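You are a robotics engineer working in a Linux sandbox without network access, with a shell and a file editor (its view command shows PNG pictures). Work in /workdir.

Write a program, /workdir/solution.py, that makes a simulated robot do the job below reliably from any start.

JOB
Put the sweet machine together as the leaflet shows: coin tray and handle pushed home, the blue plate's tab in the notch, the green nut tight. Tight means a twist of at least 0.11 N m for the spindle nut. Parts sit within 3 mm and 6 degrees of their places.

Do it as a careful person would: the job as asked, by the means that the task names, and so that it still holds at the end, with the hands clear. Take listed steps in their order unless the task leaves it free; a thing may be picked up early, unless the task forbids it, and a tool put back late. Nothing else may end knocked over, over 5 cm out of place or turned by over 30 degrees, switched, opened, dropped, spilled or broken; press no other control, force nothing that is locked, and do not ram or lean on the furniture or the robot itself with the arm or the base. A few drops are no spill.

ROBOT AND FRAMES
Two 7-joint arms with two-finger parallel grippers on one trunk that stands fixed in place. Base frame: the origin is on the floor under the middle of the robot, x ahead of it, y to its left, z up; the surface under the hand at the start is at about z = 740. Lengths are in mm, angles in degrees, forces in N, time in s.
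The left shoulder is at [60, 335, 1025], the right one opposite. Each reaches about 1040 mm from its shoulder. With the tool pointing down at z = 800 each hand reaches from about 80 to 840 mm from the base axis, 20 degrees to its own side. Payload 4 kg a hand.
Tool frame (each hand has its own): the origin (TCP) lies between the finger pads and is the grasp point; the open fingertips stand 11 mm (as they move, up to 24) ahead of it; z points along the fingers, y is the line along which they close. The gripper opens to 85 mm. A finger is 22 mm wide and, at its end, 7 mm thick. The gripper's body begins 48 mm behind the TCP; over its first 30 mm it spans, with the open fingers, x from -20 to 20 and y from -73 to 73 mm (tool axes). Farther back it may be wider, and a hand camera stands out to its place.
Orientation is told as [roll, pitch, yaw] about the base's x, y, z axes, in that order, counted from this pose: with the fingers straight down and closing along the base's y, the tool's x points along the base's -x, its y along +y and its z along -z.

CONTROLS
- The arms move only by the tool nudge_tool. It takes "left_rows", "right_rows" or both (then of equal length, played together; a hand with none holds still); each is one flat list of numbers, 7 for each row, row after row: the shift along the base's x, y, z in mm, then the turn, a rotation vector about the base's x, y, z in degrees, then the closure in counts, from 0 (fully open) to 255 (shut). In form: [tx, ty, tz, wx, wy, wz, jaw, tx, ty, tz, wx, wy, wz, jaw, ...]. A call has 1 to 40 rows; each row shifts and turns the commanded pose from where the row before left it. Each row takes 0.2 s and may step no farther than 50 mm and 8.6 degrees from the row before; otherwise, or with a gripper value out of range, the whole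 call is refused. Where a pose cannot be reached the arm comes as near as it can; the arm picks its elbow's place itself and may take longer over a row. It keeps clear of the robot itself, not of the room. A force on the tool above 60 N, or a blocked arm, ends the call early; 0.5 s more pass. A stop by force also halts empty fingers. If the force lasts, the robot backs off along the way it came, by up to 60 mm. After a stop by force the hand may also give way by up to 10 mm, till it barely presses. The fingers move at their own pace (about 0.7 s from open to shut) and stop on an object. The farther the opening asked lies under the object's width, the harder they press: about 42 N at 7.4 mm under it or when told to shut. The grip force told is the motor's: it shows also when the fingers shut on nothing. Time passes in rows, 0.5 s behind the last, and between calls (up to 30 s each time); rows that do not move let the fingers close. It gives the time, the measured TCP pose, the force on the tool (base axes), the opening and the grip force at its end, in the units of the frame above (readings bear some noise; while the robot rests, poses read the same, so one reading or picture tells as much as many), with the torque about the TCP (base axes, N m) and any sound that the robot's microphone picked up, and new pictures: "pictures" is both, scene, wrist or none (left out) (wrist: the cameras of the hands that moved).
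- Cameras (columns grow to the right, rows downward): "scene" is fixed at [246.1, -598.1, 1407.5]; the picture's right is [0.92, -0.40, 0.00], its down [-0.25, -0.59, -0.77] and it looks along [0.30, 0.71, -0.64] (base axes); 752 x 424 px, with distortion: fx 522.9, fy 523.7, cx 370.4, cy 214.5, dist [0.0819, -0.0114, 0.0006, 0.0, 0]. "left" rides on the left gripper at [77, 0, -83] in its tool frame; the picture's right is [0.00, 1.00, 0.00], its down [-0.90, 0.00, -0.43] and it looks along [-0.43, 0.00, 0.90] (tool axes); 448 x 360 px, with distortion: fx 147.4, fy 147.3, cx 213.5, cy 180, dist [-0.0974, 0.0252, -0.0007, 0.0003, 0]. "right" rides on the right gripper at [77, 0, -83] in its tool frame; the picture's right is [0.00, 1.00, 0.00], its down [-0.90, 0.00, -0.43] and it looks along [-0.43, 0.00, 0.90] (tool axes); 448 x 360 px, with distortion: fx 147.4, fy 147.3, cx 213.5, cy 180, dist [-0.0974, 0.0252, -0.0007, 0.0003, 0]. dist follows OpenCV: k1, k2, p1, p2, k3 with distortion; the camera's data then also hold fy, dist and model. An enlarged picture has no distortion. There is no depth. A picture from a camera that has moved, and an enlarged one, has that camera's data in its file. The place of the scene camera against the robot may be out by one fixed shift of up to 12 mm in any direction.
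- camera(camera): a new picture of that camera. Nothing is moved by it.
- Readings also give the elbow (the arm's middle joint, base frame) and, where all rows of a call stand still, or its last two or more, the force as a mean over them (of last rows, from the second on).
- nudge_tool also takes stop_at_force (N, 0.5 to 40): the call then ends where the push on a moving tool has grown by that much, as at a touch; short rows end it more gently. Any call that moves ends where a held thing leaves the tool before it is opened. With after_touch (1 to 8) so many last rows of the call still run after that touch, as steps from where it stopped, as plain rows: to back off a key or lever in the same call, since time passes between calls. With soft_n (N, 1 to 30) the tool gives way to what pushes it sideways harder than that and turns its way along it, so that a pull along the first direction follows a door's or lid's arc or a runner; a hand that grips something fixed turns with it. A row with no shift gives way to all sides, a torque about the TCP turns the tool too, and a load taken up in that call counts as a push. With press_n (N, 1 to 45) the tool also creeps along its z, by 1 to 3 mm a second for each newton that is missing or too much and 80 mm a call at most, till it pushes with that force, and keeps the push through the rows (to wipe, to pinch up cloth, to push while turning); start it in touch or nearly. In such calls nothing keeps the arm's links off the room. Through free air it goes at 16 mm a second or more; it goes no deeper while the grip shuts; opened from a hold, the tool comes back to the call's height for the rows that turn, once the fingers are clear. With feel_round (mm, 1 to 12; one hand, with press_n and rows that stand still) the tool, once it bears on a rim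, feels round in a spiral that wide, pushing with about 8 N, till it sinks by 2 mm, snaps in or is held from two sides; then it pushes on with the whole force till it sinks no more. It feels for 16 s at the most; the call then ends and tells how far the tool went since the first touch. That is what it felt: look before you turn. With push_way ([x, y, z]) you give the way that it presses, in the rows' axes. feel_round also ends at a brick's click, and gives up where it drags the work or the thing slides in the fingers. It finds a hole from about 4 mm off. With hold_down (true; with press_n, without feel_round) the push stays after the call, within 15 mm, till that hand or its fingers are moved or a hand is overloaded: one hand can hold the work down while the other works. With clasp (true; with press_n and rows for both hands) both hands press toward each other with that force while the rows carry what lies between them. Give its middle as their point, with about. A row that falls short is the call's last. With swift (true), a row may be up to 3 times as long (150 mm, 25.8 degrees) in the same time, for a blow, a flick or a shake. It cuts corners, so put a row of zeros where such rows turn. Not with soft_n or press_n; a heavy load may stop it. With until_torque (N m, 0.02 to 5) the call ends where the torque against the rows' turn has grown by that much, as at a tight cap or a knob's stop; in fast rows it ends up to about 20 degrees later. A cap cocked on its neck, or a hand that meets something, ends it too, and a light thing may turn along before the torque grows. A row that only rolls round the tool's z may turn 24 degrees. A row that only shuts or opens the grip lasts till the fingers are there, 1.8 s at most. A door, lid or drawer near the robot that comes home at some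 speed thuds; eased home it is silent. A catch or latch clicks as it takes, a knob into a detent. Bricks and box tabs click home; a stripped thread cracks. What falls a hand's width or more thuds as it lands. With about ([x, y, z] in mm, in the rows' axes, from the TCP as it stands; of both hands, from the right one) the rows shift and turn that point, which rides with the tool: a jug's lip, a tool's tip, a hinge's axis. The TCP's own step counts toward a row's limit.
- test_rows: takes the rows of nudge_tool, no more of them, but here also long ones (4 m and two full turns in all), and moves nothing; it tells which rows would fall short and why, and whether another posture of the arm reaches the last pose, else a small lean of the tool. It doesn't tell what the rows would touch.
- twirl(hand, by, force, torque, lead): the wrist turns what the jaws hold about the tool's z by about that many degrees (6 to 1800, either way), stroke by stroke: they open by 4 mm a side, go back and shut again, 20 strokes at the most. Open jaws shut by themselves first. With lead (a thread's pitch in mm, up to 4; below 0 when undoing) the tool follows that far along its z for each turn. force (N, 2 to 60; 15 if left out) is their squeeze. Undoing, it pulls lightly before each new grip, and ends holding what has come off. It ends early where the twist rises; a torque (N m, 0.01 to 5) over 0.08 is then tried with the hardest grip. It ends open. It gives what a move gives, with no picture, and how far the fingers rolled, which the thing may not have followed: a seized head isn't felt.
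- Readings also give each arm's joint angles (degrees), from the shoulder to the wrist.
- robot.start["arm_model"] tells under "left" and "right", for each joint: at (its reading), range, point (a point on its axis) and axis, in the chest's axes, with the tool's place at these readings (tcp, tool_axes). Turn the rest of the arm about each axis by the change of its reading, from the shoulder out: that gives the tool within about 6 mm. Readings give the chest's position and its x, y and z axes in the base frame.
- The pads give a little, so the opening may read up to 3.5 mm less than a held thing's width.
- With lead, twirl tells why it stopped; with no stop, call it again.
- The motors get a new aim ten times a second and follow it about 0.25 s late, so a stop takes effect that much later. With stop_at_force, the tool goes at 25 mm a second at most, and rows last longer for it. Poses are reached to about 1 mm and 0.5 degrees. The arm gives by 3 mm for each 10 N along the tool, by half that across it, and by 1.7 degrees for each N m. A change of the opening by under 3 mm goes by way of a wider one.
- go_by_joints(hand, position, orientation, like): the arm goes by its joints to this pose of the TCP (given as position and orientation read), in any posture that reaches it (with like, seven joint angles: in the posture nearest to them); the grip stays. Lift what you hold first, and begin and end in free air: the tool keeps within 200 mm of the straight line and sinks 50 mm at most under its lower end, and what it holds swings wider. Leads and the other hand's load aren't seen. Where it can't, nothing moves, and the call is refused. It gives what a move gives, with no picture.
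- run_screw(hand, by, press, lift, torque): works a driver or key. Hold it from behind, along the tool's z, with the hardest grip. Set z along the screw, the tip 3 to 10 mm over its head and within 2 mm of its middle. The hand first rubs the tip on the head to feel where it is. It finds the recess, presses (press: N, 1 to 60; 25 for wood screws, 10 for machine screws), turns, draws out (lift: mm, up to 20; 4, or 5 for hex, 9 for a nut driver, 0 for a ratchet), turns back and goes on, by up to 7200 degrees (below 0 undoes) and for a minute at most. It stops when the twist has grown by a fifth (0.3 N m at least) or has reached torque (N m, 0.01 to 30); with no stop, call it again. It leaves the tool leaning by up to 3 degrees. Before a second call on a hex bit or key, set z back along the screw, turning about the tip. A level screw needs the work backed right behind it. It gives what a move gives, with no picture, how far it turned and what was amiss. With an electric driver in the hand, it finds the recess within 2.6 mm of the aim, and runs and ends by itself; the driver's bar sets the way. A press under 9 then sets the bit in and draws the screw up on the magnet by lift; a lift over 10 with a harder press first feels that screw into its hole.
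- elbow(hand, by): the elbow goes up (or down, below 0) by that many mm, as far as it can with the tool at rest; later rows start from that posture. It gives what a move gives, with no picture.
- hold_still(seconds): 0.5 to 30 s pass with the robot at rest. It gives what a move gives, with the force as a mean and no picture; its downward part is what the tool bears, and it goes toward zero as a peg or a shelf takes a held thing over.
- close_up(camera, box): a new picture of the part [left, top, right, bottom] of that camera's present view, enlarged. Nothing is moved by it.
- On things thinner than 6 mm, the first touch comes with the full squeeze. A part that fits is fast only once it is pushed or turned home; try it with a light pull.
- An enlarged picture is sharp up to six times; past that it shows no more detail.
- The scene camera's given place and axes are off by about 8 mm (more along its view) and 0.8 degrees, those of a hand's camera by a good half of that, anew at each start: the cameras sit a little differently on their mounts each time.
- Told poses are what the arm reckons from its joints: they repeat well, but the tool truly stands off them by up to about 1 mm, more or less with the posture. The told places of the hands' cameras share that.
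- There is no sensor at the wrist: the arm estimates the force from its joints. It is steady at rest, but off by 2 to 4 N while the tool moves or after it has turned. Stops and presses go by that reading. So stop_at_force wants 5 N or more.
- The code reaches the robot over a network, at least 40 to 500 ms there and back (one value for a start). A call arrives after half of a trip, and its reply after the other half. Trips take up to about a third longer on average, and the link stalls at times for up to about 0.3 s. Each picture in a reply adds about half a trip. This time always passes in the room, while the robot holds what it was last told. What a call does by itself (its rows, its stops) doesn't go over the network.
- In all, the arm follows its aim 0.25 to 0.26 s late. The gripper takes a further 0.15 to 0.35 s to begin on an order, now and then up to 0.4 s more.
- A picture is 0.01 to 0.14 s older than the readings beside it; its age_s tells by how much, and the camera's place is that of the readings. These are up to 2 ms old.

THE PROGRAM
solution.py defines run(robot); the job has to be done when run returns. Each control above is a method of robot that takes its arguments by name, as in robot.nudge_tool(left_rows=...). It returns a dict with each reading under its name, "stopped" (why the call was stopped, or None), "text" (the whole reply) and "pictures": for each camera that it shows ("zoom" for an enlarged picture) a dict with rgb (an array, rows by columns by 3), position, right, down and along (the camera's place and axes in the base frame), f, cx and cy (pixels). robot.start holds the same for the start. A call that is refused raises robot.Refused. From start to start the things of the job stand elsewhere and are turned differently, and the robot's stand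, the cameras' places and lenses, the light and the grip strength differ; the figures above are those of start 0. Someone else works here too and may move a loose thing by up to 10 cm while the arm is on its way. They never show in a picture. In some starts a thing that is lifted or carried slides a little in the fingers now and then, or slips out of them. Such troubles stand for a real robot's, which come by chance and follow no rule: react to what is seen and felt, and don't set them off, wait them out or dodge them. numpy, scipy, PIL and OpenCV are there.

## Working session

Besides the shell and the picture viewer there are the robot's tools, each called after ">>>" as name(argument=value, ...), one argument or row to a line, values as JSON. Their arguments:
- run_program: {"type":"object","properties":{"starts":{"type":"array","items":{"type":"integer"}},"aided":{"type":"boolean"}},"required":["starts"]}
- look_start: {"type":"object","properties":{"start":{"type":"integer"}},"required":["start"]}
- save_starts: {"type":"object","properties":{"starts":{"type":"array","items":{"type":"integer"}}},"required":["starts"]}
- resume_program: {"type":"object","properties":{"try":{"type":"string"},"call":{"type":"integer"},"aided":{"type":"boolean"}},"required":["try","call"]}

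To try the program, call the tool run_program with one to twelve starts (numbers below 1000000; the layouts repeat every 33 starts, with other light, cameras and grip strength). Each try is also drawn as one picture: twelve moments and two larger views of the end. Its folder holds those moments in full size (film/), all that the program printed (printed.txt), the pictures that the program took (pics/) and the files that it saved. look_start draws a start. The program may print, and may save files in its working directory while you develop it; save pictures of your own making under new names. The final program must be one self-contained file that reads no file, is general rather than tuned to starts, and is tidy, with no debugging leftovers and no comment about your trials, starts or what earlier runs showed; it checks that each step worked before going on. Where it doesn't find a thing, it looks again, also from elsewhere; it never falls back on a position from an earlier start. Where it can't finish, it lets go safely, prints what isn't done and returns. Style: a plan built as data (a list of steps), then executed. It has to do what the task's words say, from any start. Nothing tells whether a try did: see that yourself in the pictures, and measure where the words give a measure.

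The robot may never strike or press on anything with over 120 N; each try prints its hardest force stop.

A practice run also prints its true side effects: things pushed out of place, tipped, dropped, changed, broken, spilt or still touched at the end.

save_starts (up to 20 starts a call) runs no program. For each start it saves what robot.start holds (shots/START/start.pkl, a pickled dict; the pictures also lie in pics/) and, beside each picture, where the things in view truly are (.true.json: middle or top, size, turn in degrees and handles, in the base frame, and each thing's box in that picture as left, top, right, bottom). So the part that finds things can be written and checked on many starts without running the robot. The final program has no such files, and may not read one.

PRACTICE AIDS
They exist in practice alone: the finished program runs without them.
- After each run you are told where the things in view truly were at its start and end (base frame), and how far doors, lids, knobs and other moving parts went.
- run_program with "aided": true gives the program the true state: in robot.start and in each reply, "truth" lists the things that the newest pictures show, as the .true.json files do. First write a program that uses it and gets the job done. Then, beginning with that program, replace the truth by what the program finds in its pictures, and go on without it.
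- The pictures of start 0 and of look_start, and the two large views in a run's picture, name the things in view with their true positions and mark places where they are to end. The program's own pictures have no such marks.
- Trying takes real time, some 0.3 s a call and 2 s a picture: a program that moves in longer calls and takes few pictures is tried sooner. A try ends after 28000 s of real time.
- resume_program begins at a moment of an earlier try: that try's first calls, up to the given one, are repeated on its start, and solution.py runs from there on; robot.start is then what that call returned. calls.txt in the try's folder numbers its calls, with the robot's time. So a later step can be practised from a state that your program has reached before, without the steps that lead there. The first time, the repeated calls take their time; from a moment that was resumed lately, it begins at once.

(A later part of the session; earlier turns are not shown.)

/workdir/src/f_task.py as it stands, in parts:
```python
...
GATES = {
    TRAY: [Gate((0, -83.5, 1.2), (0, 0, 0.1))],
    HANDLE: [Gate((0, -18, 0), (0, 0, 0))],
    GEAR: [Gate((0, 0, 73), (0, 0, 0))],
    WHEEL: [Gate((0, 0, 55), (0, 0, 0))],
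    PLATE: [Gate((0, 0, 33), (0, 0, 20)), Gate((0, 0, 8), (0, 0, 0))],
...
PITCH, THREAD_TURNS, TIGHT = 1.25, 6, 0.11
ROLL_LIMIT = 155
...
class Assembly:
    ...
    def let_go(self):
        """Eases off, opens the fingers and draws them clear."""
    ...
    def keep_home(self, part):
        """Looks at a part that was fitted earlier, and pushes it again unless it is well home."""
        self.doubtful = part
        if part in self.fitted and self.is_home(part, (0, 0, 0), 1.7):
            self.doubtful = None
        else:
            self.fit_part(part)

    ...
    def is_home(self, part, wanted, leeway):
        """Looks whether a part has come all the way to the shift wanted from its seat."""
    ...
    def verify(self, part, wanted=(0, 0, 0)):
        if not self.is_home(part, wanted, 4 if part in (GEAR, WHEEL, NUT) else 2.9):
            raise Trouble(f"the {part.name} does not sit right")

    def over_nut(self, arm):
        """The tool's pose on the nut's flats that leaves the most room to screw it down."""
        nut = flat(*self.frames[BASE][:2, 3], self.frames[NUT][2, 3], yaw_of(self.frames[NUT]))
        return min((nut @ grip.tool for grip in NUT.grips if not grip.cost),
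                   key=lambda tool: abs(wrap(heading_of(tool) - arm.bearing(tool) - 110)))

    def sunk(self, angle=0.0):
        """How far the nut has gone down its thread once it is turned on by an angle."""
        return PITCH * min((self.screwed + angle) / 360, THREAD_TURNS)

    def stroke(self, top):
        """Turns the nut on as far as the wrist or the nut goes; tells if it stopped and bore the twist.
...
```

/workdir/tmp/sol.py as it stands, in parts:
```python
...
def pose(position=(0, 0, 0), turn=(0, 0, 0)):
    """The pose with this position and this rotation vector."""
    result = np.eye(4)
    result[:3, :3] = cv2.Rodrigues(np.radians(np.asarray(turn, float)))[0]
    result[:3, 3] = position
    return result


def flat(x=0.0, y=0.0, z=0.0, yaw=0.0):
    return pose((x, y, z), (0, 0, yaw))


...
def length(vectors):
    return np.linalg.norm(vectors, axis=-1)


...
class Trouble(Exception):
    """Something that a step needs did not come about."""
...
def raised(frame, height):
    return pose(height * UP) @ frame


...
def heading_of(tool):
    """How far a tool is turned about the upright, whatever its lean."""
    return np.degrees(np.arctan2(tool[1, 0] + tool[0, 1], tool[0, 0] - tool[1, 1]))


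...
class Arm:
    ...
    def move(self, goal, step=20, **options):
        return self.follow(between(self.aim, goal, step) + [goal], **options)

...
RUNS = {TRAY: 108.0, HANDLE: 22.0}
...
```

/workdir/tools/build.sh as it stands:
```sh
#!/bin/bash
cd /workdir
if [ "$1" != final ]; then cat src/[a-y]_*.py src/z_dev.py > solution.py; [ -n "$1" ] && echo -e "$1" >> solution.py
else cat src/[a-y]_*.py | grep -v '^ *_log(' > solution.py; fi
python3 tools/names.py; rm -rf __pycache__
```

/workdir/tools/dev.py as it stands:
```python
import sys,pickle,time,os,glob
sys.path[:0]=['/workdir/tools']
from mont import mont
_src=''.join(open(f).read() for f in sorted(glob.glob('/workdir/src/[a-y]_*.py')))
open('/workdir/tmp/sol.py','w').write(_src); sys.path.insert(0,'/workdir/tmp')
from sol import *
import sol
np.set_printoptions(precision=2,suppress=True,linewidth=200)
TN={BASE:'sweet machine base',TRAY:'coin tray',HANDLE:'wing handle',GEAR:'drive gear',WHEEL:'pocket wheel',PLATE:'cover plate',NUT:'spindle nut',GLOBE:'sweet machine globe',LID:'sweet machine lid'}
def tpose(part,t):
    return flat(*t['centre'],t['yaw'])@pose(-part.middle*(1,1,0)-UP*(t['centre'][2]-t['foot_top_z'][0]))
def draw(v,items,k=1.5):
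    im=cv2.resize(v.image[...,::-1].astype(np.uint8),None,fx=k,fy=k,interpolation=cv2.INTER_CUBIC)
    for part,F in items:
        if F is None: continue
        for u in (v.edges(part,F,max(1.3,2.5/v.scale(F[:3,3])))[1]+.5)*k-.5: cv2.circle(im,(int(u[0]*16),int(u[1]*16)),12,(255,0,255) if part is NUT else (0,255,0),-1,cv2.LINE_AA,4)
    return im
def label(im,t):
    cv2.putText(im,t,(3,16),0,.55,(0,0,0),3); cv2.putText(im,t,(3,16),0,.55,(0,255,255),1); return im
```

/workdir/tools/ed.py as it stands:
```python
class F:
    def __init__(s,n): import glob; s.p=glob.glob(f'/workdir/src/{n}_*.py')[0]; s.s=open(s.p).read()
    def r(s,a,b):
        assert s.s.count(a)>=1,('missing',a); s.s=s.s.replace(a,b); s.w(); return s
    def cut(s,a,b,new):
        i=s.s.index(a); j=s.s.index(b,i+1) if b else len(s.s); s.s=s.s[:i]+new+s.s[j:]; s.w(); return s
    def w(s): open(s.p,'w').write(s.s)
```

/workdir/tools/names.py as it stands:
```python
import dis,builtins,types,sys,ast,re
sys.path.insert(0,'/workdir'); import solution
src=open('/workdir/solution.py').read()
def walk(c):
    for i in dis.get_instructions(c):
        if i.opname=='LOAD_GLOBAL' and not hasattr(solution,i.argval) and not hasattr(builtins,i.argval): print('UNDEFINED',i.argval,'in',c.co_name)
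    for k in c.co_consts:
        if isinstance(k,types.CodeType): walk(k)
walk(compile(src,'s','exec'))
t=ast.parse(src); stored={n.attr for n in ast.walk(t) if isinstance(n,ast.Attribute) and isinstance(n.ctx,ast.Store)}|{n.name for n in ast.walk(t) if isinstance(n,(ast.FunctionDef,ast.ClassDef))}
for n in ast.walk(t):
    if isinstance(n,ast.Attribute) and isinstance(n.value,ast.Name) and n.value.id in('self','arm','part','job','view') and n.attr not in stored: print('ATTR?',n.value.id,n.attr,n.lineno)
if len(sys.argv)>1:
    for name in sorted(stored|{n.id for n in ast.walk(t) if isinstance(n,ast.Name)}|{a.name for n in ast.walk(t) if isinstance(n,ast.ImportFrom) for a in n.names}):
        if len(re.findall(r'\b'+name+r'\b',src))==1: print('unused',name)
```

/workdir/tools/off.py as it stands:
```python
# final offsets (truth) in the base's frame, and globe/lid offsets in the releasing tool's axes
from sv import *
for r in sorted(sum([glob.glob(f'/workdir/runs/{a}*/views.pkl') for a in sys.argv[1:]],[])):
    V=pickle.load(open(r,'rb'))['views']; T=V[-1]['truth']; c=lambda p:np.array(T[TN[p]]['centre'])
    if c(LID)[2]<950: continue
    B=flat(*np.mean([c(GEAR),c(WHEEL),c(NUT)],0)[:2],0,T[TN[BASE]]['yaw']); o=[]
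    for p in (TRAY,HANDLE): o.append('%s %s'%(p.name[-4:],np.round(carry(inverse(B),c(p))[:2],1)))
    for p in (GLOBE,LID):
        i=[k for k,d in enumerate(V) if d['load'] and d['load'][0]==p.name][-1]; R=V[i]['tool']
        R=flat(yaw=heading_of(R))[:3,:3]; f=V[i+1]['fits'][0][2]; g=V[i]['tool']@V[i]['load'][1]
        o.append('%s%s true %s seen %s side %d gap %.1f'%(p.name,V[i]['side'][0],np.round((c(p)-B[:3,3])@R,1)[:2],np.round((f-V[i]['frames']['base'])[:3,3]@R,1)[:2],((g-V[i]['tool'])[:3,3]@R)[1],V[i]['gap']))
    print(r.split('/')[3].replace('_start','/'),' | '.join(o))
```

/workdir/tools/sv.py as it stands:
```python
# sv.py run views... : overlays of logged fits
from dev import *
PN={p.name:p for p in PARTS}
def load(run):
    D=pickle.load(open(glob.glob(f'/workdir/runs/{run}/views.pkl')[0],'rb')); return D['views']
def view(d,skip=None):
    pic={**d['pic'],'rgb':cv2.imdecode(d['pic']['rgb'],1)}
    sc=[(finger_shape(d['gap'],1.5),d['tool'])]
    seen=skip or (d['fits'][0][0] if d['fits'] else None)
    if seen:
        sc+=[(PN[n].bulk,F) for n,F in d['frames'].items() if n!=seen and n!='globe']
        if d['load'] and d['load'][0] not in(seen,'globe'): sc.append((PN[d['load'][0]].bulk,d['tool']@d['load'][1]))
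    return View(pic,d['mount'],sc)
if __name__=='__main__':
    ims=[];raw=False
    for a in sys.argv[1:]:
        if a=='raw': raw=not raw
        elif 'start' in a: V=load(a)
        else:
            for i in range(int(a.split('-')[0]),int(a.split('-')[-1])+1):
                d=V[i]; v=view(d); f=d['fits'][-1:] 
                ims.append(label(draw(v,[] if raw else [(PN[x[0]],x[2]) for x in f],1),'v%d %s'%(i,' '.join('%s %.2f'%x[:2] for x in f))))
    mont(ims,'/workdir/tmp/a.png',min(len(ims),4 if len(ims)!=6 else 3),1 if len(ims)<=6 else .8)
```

```bash
cd /workdir; python3 tools/off.py 048 | cut -c1-52; grep -h "SEATING.*True" runs/048*/trace.txt | sed 's/.*SEATING //; s/ True//' | awk '{s=$NF; $NF=""; a[$0]=a[$0]" "s} END{for(k in a) print k, a[k]}'; echo; grep "STROKE\|TROUBLE\|FIT.*spindle nut.*z8" runs/048_start74/trace.txt | cut -c1-7,17-130 | tr -s ' ' | head -50; echo; f=runs/048_start49/trace.txt; grep "VERIFY coin\|TROUBLE\|FIT.*coin tray.*z745" $f | cut -c1-7,17-140 | head
```

```text
048/49 tray [  2.3 -32.8] | ndle [  0.1 -79.1] | glo
048/72 tray [ -1.5 -32.2] | ndle [ -1.  -80.4] | glo
048/73 tray [  1.7 -32.7] | ndle [ -0.3 -79.7] | glo
048/74 tray [ -1.8 -32.2] | ndle [  0. -80.] | globe
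048/75 tray [ -0.1 -32.8] | ndle [ -1.  -80.1] | glo
048/76 tray [ -1.5 -32.7] | ndle [  0.1 -79.7] | glo
lid   0.00 0.11 0.10 0.08 0.09 0.00
coin tray   0.44 0.98 0.50 0.43 0.42 0.43 0.48 0.37
spindle nut   0.41 0.30 0.42 0.31 0.41 0.41
cover plate   0.53 0.43 0.54 0.60 0.00 0.00
pocket wheel   0.36 0.39 0.41 0.37 0.36 0.39
wing handle   0.46 0.25 0.26 0.29 0.28 0.29
globe   0.52 0.53 0.49 0.53 0.51 0.52
drive gear   0.15 0.05 0.13 0.06 0.19 0.09

 174.3 TROUBLE the coin tray does not lie in the fingers as it should
 514.1 FIT v108 spindle nut 1.04 [675.9 -61.7 888.7] y-11.8 l0.3 n1 TRUE d[-2.1 0.3] y-102 l1 z888
 524.4 FIT v110 spindle nut 1.09 [675.0 -62.6 878.4] y-10.9 l1.5 n1 TRUE d[-2.0 0.4] y-102 l0 z878
 530.6 FIT v112 spindle nut 1.15 [675.1 -62.9 878.7] y-11.3 l0.2 n1 TRUE d[-1.9 0.1] y-102 l0 z878
 546.1 STROKE 125 relief 0.01 True
 561.0 STROKE 252 relief 0.06 True
 574.3 STROKE 334 relief 0.02 True
 589.0 STROKE 452 relief 0.06 True
 606.2 STROKE 620 relief -0.04 True
 619.2 STROKE 709 relief -0.01 True
 636.2 STROKE 826 relief 0.00 True
 649.9 STROKE 909 relief 0.06 True
 664.7 STROKE 1027 relief 0.02 True
 678.3 STROKE 1119 relief -0.02 True
 692.1 STROKE 1219 relief 0.02 True
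 707.0 STROKE 1344 relief 0.01 True
 722.4 STROKE 1479 relief -0.06 True
 740.7 STROKE 1612 relief 0.02 True
 758.2 STROKE 1729 relief 0.02 True
 773.2 STROKE 1811 relief -0.01 True
 785.0 STROKE 1861 relief -0.03 True
 797.2 STROKE 1919 relief -0.03 True
 812.4 STROKE 1963 relief 0.00 True
 823.5 STROKE 2009 relief 0.05 True
 835.6 STROKE 2051 relief 0.03 True
 847.3 STROKE 2085 relief 0.00 True
 864.3 STROKE 2107 relief 0.06 True
 879.3 STROKE 2137 relief 0.09 True
 895.6 STROKE 2155 relief 0.12 True
 895.6 TROUBLE the nut does not come tight
 925.4 FIT v119 spindle nut 1.13 [674.9 -63.3 871.1] y-5.1 l0.3 n1 TRUE d[-2.1 0.7] y-96 l0 z870
 939.5 STROKE 2165 relief 0.49 True
 942.3 FIT v121 spindle nut 1.13 [674.9 -63.3 870.9] y-12.1 l0.2 n1 TRUE d[-2.1 0.7] y-102 l0 z870

 243.7        FIT v46 coin tray 0.85 [688.5 29.5 745.4] y-102.4 l0.4 n1 TRUE d[0.3 0.6] y-102 l0 z745
 243.7        FIT v47 coin tray 0.16 [675.5 33.5 745.5] y-102.7 l0.1 n1 TRUE d[-12.7 4.5] y-102 l0 z745
 243.7        FIT v47 coin tray 0.11 [612.1 47.8 746.5] y-102.5 l0.0 n1 TRUE d[-76.1 18.9] y-102 l0 z745
 243.7        FIT v47 coin tray 0.86 [688.6 29.3 745.3] y-102.4 l0.8 n1 TRUE d[0.4 0.4] y-102 l0 z745
 243.7        FIT v47 coin tray 0.86 [688.6 29.4 745.3] y-102.4 l0.7 n1 TRUE d[0.4 0.4] y-102 l0 z745
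 243.7     VERIFY coin tray [1.1 -1.3 -0.1] [0.7 0.0 0.4] 1.8
 280.1       FIT v51 coin tray 1.00 [631.8 49.8 745.3] y-100.3 l1.1 n1 TRUE d[-0.4 1.8] y-101 l0 z745
 280.1    VERIFY coin tray [1.3 -1.1 -0.0] [1.1 0.0 0.3] 1.8
 280.1     TROUBLE cannot get at the coin tray
 286.7      FIT v53 coin tray 0.20 [619.8 53.0 745.5] y-100.2 l0.2 n1 TRUE d[-12.4 5.0] y-101 l0 z745
```

```bash
cd /workdir && grep "until_torque" runs/048_start74/trace.txt | sed -n '1,2p;24,26p' | cut -c1-7,17-330 | tr -s ' '; for d in runs/035_* runs/04[3478]_*; do echo -n "$(grep -c STROKE $d/trace.txt):$(grep until_torque $d/trace.txt | head -1 | sed 's/.* q \[//; s/\].*//' | awk '{print $4"/"$6}') "; done; echo; python3 tools/sv.py 048_start49 47 51 raw 47 51
```

```text
 543.1 . n r 19 [0.3 0.2 -2.6] {'until_torque': 0.7} -> [677.8 -62.1 905.4] [0.0 0.5 -156.5] e [2.7 0.8 2.2] F [-4 4 1] Tz 0.64 g 27.5 24 q [27 58 14 38 -12 84 5] row 11 (right hand): the torque grew by the amount asked; the commanded pose is now the m 
 557.8 . n r 20 [-0.0 0.2 -1.3] {'until_torque': 0.7} -> [677.1 -62.4 905.4] [0.0 0.3 -148.9] e [2.0 0.5 1.2] F [-3 4 2] Tz 0.7 g 27.5 24 q [27 58 14 38 -12 84 12] row 10 (right hand): the torque grew by the amount asked; the commanded pose is now the m 
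 876.2 . n r 40 [-0.2 -0.1 -0.1] {'until_torque': 0.35} -> [675.6 -62.4 898.1] [-0.1 0.0 -54.1] e [0.5 0.5 -0.0] F [1 1 -1] Tz 0.25 g 27.5 24 q [30 59 25 39 -21 85 111] row 16 (right hand): the torque grew by the amount asked; the commanded pose is now the m 
 892.6 . n r 40 [0.5 -0.1 -0.1] {'until_torque': 0.35} -> [674.7 -62.7 898.5] [0.0 0.0 -27.0] e [-0.4 0.2 0.4] F [0 1 -0] Tz 0.11 g 27.5 24 q [29 59 20 39 -17 84 136] row 10 (right hand): the torque grew by the amount asked; the commanded pose is now the m 
 936.5 . n r 40 [0.4 -0.1 0.2] {'until_torque': 0.35} -> [675.0 -62.8 897.9] [-0.1 0.1 -35.6] e [0.1 0.5 -0.1] F [0 2 -1] Tz 0.03 g 28.0 24 q [28 59 18 39 -15 84 127] row 7 (right hand): the torque grew by the amount asked; the commanded pose is now the me 
11:53/85 9:46/92 10:58/85 10:74/77 9:36/91 10:39/88 10:46/88 9:38/91 9:34/92 10:57/82 10:30/92 8:39/91 10:37/88 10:57/87 9:30/93 9:27/94 11:40/90 9:29/95 9:39/90 9:28/91 9:45/90 10:55/81 10:53/84 9:46/91 12:42/88 9:35/91 9:38/90 10:51/89 9:37/90 10:73/78 9:36/91 26:38/84 11:57/83 10:32/95 
```

View /workdir/tmp/a.png

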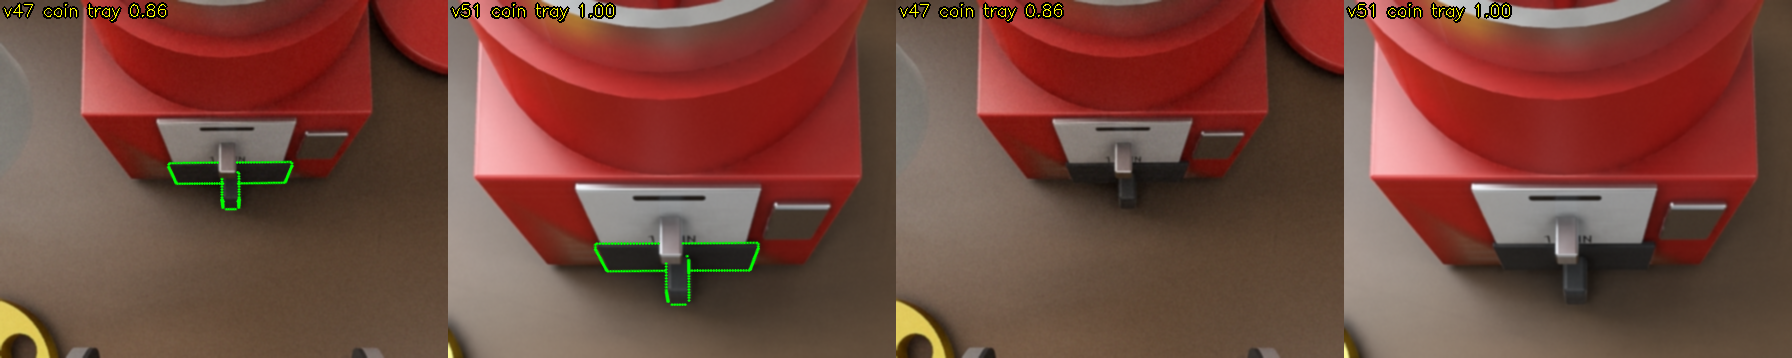

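```bash
cd /workdir && for d in runs/048_start{49,73,75,76} runs/047_start{50,52}; do n=$(grep -n "> push " $d/trace.txt | head -1 | cut -d: -f1); sed -n "$n,$((n+6))p" $d/trace.txt | grep "\. n\|> push" | sed 's/ q \[[^]]*\]//; s/ Tz [-0-9.]*//' | cut -c17-175 | tr -s ' '; grep -m1 "VERIFY coin" $d/trace.txt | cut -c17-; done
```

```text
 > push [633.7 42.8 773.1] h-12.9 t38.0 [1.0 -0.2 -0.0]
 . n r 22 [78.5 -18.0 -1.1] {'stop_at_force': 12} -> [633.4 41.3 773.2] [0.2 38.1 167.5] e [-3.7 -0.7 0.2] F [-6 -0 7] g 10.0 32 
 . n r 2 [-3.7 -0.7 0.2] -> [632.9 40.7 773.2] [0.0 38.3 167.5] e [-0.5 -0.6 0.0] F [2 1 3] g 10.0 32 
    VERIFY coin tray [1.1 -1.3 -0.1] [0.7 0.0 0.4] 1.8
 > push [594.5 -70.5 774.0] h-0.1 t38.0 [1.0 -0.0 -0.0]
 . n l 22 [80.5 -0.1 -1.1] {'stop_at_force': 12} -> [594.7 -71.1 773.5] [-0.2 38.0 179.9] e [-3.3 -0.6 -0.4] F [-6 1 2] g 9.9 29 
 . n l 2 [-3.3 -0.6 -0.4] -> [594.4 -71.6 773.4] [-0.1 38.2 -180.0] e [-0.3 -0.5 -0.1] F [1 1 3] g 9.9 30 
    VERIFY coin tray [1.1 -0.2 0.0] [0.0 0.0 0.4] 0.4
 > push [538.0 100.9 773.7] h-4.5 t38.0 [1.0 -0.1 -0.0]
 . n r 22 [80.2 -6.7 -1.1] {'stop_at_force': 12} -> [537.8 101.5 772.7] [-0.2 37.9 175.6] e [-3.7 0.9 -1.0] F [-5 -0 -1] g 10.0 34 
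 . n r 2 [-3.7 0.9 -1.0] -> [537.8 101.6 772.6] [-0.2 38.0 175.6] e [0.0 0.1 -0.1] F [1 2 -0] g 10.0 33 
    VERIFY coin tray [-0.1 0.2 -0.0] [0.2 -0.0 0.0] -0.1
 > push [584.5 39.9 773.7] h-1.8 t38.0 [1.0 -0.0 -0.0]
 . n l 22 [80.5 -2.7 -1.1] {'stop_at_force': 12} -> [585.0 40.9 773.2] [-0.1 37.9 178.1] e [-3.0 1.1 -0.4] F [-5 -1 1] g 9.9 20 
 . n l 2 [-3.0 1.1 -0.4] -> [584.5 41.1 773.1] [0.0 38.1 178.2] e [-0.5 0.2 -0.1] F [-0 -2 2] g 9.9 20 
    VERIFY coin tray [-0.8 -0.4 0.0] [0.1 -0.0 -0.1] 0.4
 > push [622.5 110.5 773.6] h4.6 t38.0 [1.0 0.1 -0.0]
 . n l 22 [80.2 6.6 -1.1] {'stop_at_force': 12} -> [623.5 110.4 773.2] [0.1 37.9 -175.8] e [-2.5 -0.4 -0.3] F [-4 -0 3] g 10.1 30 
 . n l 2 [-2.5 -0.4 -0.3] -> [623.4 110.3 773.1] [0.1 38.1 -175.6] e [-0.1 -0.1 -0.1] F [0 -0 4] g 10.1 29 
    VERIFY coin tray [0.5 0.2 -0.0] [-0.0 0.0 0.4] 0.0
 > push [586.5 78.1 772.8] h44.0 t38.0 [0.7 0.7 -0.0]
 . n l 22 [57.9 55.9 -1.1] {'stop_at_force': 12} -> [586.6 77.6 772.3] [-0.2 38.5 -136.3] e [-2.4 -3.0 -0.5] F [-6 -3 2] g 9.9 32 
 . n l 2 [-2.4 -3.0 -0.5] -> [586.7 77.3 772.2] [-0.2 38.5 -136.0] e [0.1 -0.3 -0.1] F [-2 -0 1] g 9.9 32 
    VERIFY coin tray [1.5 -0.0 -0.0] [0.1 0.0 0.8] 0.5
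```

```bash
cd /workdir && for d in runs/03[025]_* runs/04[3478]_*; do grep STROKE $d/trace.txt | tail -1 | awk '{printf "%s/%s ", $5, $7}'; done; echo; echo; cat runs/03[025]_*/trace.txt runs/04[3478]_*/trace.txt | grep STROKE | awk '$5<2100{print $7}' | sort -n | uniq -c | awk '{printf "%s×%s ", $2, $1}'; echo;  cat runs/03[025]_*/trace.txt runs/04[3478]_*/trace.txt | grep STROKE | awk '$5>=2100 && ($7<0.28 || $8=="False") {printf "%s/%s/%s ", $5, $7, $8}'
```

```text
2163/0.75 2158/0.53 2164/0.63 2162/0.64 2161/0.52 2163/0.64 2162/0.53 2164/0.45 2163/0.66 2163/0.71 2162/0.58 2163/0.65 2163/0.67 2162/0.50 2163/0.60 2162/0.55 2164/0.67 2163/0.54 2165/0.31 2162/0.59 2162/0.64 2163/0.42 2163/0.53 2163/0.47 2163/0.62 2169/0.47 2163/0.57 2162/0.40 2163/0.30 2163/0.47 2163/0.57 2165/0.62 2163/0.53 2163/0.58 2162/0.52 2162/0.64 2163/0.51 2163/0.45 2162/0.68 2209/0.39 2162/0.58 2169/0.41 2163/0.47 2165/0.49 2162/0.43 2163/0.48 

-0.32×1 -0.26×1 -0.24×1 -0.16×2 -0.15×1 -0.14×3 -0.13×2 -0.12×2 -0.11×3 -0.10×6 -0.09×10 -0.08×6 -0.07×11 -0.06×12 -0.05×9 -0.04×12 -0.03×19 -0.02×20 -0.01×14 0.00×22 0.01×22 0.02×33 0.03×16 0.04×22 0.05×17 0.06×20 0.07×12 0.08×11 0.09×13 0.10×10 0.11×6 0.12×3 0.13×6 0.14×3 0.15×5 0.16×2 0.17×2 0.18×2 0.19×1 0.21×1 0.26×1 
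2148/0.18/True 2150/0.19/True 2160/0.29/False 2160/0.15/False 2160/0.27/False 2134/0.02/False 2133/0.00/False 2101/0.02/False 2124/0.01/False 2151/0.11/True 2140/0.04/False 2102/-0.06/False 2156/0.15/True 2128/0.07/False 2123/-0.01/False 2144/0.02/True 2151/0.12/True 2125/-0.06/False 2163/0.15/True 2143/0.08/False 2159/0.30/False 2107/-0.02/False 2129/0.14/False 2146/0.14/True 2137/0.29/False 2148/0.18/True 2123/0.02/False 2134/0.08/False 2150/0.13/True 2139/0.01/False 2156/0.20/False 2125/0.03/False 2132/0.04/False 2107/-0.04/False 2119/0.03/False 2146/0.15/True 2159/0.27/False 2134/0.06/False 2180/0.23/False 2158/0.14/False 2121/0.03/False 2107/0.06/True 2137/0.09/True 2155/0.12/True 2152/0.07/True 2123/-0.13/False 2145/0.19/True 
```

```bash
cd /workdir && f=$(grep -l "STROKE 2209" runs/*/trace.txt); echo $f; n=$(grep -n "> tighten" $f | head -1 | cut -d: -f1); tail -n +$n $f | grep "STROKE\|FIT.*\(base\|nut\)\|until_torque" | sed 's/ q \[[^]]*\]//' | cut -c17-190 | tr -s ' ' | sed -n '1,6p;17,30p'
```

```text
runs/047_start71/trace.txt
 FIT v83 base 1.06 [643.7 -60.6 740.6] y-111.8 l0.1 n3 TRUE d[0.3 -1.3] y-112 l0 z740
 FIT v84 spindle nut 1.15 [643.6 -60.7 878.8] y23.8 l1.2 n1 TRUE d[0.6 -0.7] y68 l0 z878
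 . n r 19 [-0.0 0.7 -1.9] {'until_torque': 0.7} -> [644.0 -58.6 904.7] [-0.2 -0.4 48.9] e [0.3 2.0 1.4] F [-1 2 2] Tz 0.07 g 27.6 22 
 STROKE 268 relief 0.02 False
 . n r 18 [-0.2 -0.1 -0.6] {'until_torque': 0.7} -> [643.7 -58.9 904.2] [-0.3 -0.4 68.9] e [0.0 1.7 0.2] F [1 5 3] Tz 0.12 g 27.6 21 
 STROKE 517 relief -0.02 False
 . n r 17 [-0.2 0.3 -0.4] {'until_torque': 0.7} -> [643.8 -58.6 899.4] [-0.3 -0.3 66.6] e [0.1 2.0 0.3] F [2 4 0] Tz -0.03 g 27.6 21 
 STROKE 1914 relief -0.02 False
 . n r 40 [0.3 -0.2 0.4] {'until_torque': 0.35} -> [643.8 -59.8 897.9] [-0.1 -0.4 115.8] e [0.1 0.8 -0.4] F [1 4 0] Tz 0.18 g 27.6 22 
 . n r 23 [0.0 0.0 -0.1] {'until_torque': 0.35} -> [643.4 -60.1 898.0] [-0.1 0.0 71.3] e [-0.3 0.5 -0.3] F [-4 -1 -1] Tz 0.18 g 30.0 22 
 STROKE 2180 relief 0.23 False
 . n r 40 [-0.3 -0.0 0.5] {'until_torque': 0.35} -> [643.6 -59.6 897.9] [-0.1 -0.1 -45.5] e [-0.1 1.0 -0.4] F [-2 0 -1] Tz -0.05 g 27.9 22 row 16 (right hand): the torque
 STROKE 2209 relief 0.39 True
 FIT v85 base 1.03 [643.6 -60.7 740.7] y-111.9 l0.1 n3 TRUE d[0.3 -1.4] y-112 l0 z740
 FIT v86 spindle nut 1.15 [643.6 -60.8 871.2] y23.7 l1.1 n1 TRUE d[0.6 -0.8] y68 l0 z870
 FIT v87 base 1.04 [643.7 -60.7 740.7] y-111.9 l0.1 n3 TRUE d[0.3 -1.4] y-112 l0 z740
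 FIT v89 base 1.16 [644.4 -59.2 741.1] y-111.8 l0.1 n3 TRUE d[1.0 0.2] y-112 l0 z740
 FIT v92 base 0.95 [643.8 -60.0 740.8] y-112.0 l0.1 n3 TRUE d[0.4 -0.6] y-112 l0 z740
```

```bash
cd /workdir/tools && cp -r ../src ../tmp/src_048 && cat > /tmp/e.py <<'EOF'
from ed import F
f=F('f')
f.r('PITCH, THREAD_TURNS, TIGHT = 1.25, 6, 0.11','PITCH, THREAD, TIGHT = 1.25, 6 * 360, 0.11')
f.r('''        if length(arm.aim[:3, 3] - arm.tool[:3, 3]) > 1:
            arm.move(pose(arm.tool[:3, 3] - arm.aim[:3, 3]) @ arm.aim)
''','''        give = (arm.tool - arm.aim)[:3, 3]
        if np.abs(give).max() > 1:
            arm.move(pose(give - np.clip(give, -0.7, 0.7)) @ arm.aim)
''')
f.r('''        self.let_go()
        self.verify(part, GATES[part][-1].after)
''','''        self.let_go()
        if part in RUNS and not started:
            return self.keep_home(part, leeway=1.5)
        self.verify(part, GATES[part][-1].after)
''')
f.r('''    def keep_home(self, part):
        """Looks at a part that was fitted earlier, and pushes it again unless it is well home."""
''','''    def keep_home(self, part, leeway=2.9):
        """Looks at a part that was pushed in, and pushes it again unless it is home."""
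''').r('self.is_home(part, (0, 0, 0), 1.7)','self.is_home(part, (0, 0, 0), leeway)')
f.r('PITCH * min((self.screwed + angle) / 360, THREAD_TURNS)','PITCH * min(self.screwed + angle, THREAD) / 360')
f.r('''        free, most, angles = 360 * THREAD_TURNS - 90 - self.screwed, ROLL_LIMIT - arm.roll, [0.0]
''','''        left = max(THREAD - self.screwed, 0)
        free, most, angles = left - 90, min(left + 25, ROLL_LIMIT - arm.roll), [0.0]
''')
f.r('return bool(stopped) and twist - arm.twist > 2.5 * TIGHT','return twist - arm.twist > 2.5 * TIGHT and (bool(stopped) or self.screwed > THREAD + 5)')
f.r('''        top, before = raised(self.over_nut(arm), self.sunk()), self.screwed
        for number in count(1):
            if self.stroke(top @ flat(yaw=heading_of(top) - heading_of(arm.aim))):
                break
            if number == 25 or self.screwed - before > 360 * (THREAD_TURNS + 2):
                raise Trouble("the nut does not come tight")
''','''        top, firm = raised(self.over_nut(arm), self.sunk()), 0
        for _ in range(30):
            firm = firm + 1 if self.stroke(top @ flat(yaw=heading_of(top) - heading_of(arm.aim))) else 0
            if firm >= (1 if self.screwed > THREAD - 5 else 3):
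                break
''').r('''np.linspace(0, back, 15)]))
''','''np.linspace(0, back, 15)]))
        else:
            raise Trouble("the nut does not come tight")
''')
EOF
PYTHONPATH=.:$PYTHONPATH python3 /tmp/e.py; cd ..; tools/build.sh; python3 tools/names.py x | grep -v "__getattr__\|hasattr\|setattr\|type\|vars"; awk 'length>120' src/[a-f]_*.py | wc -l
```

```text
13
```

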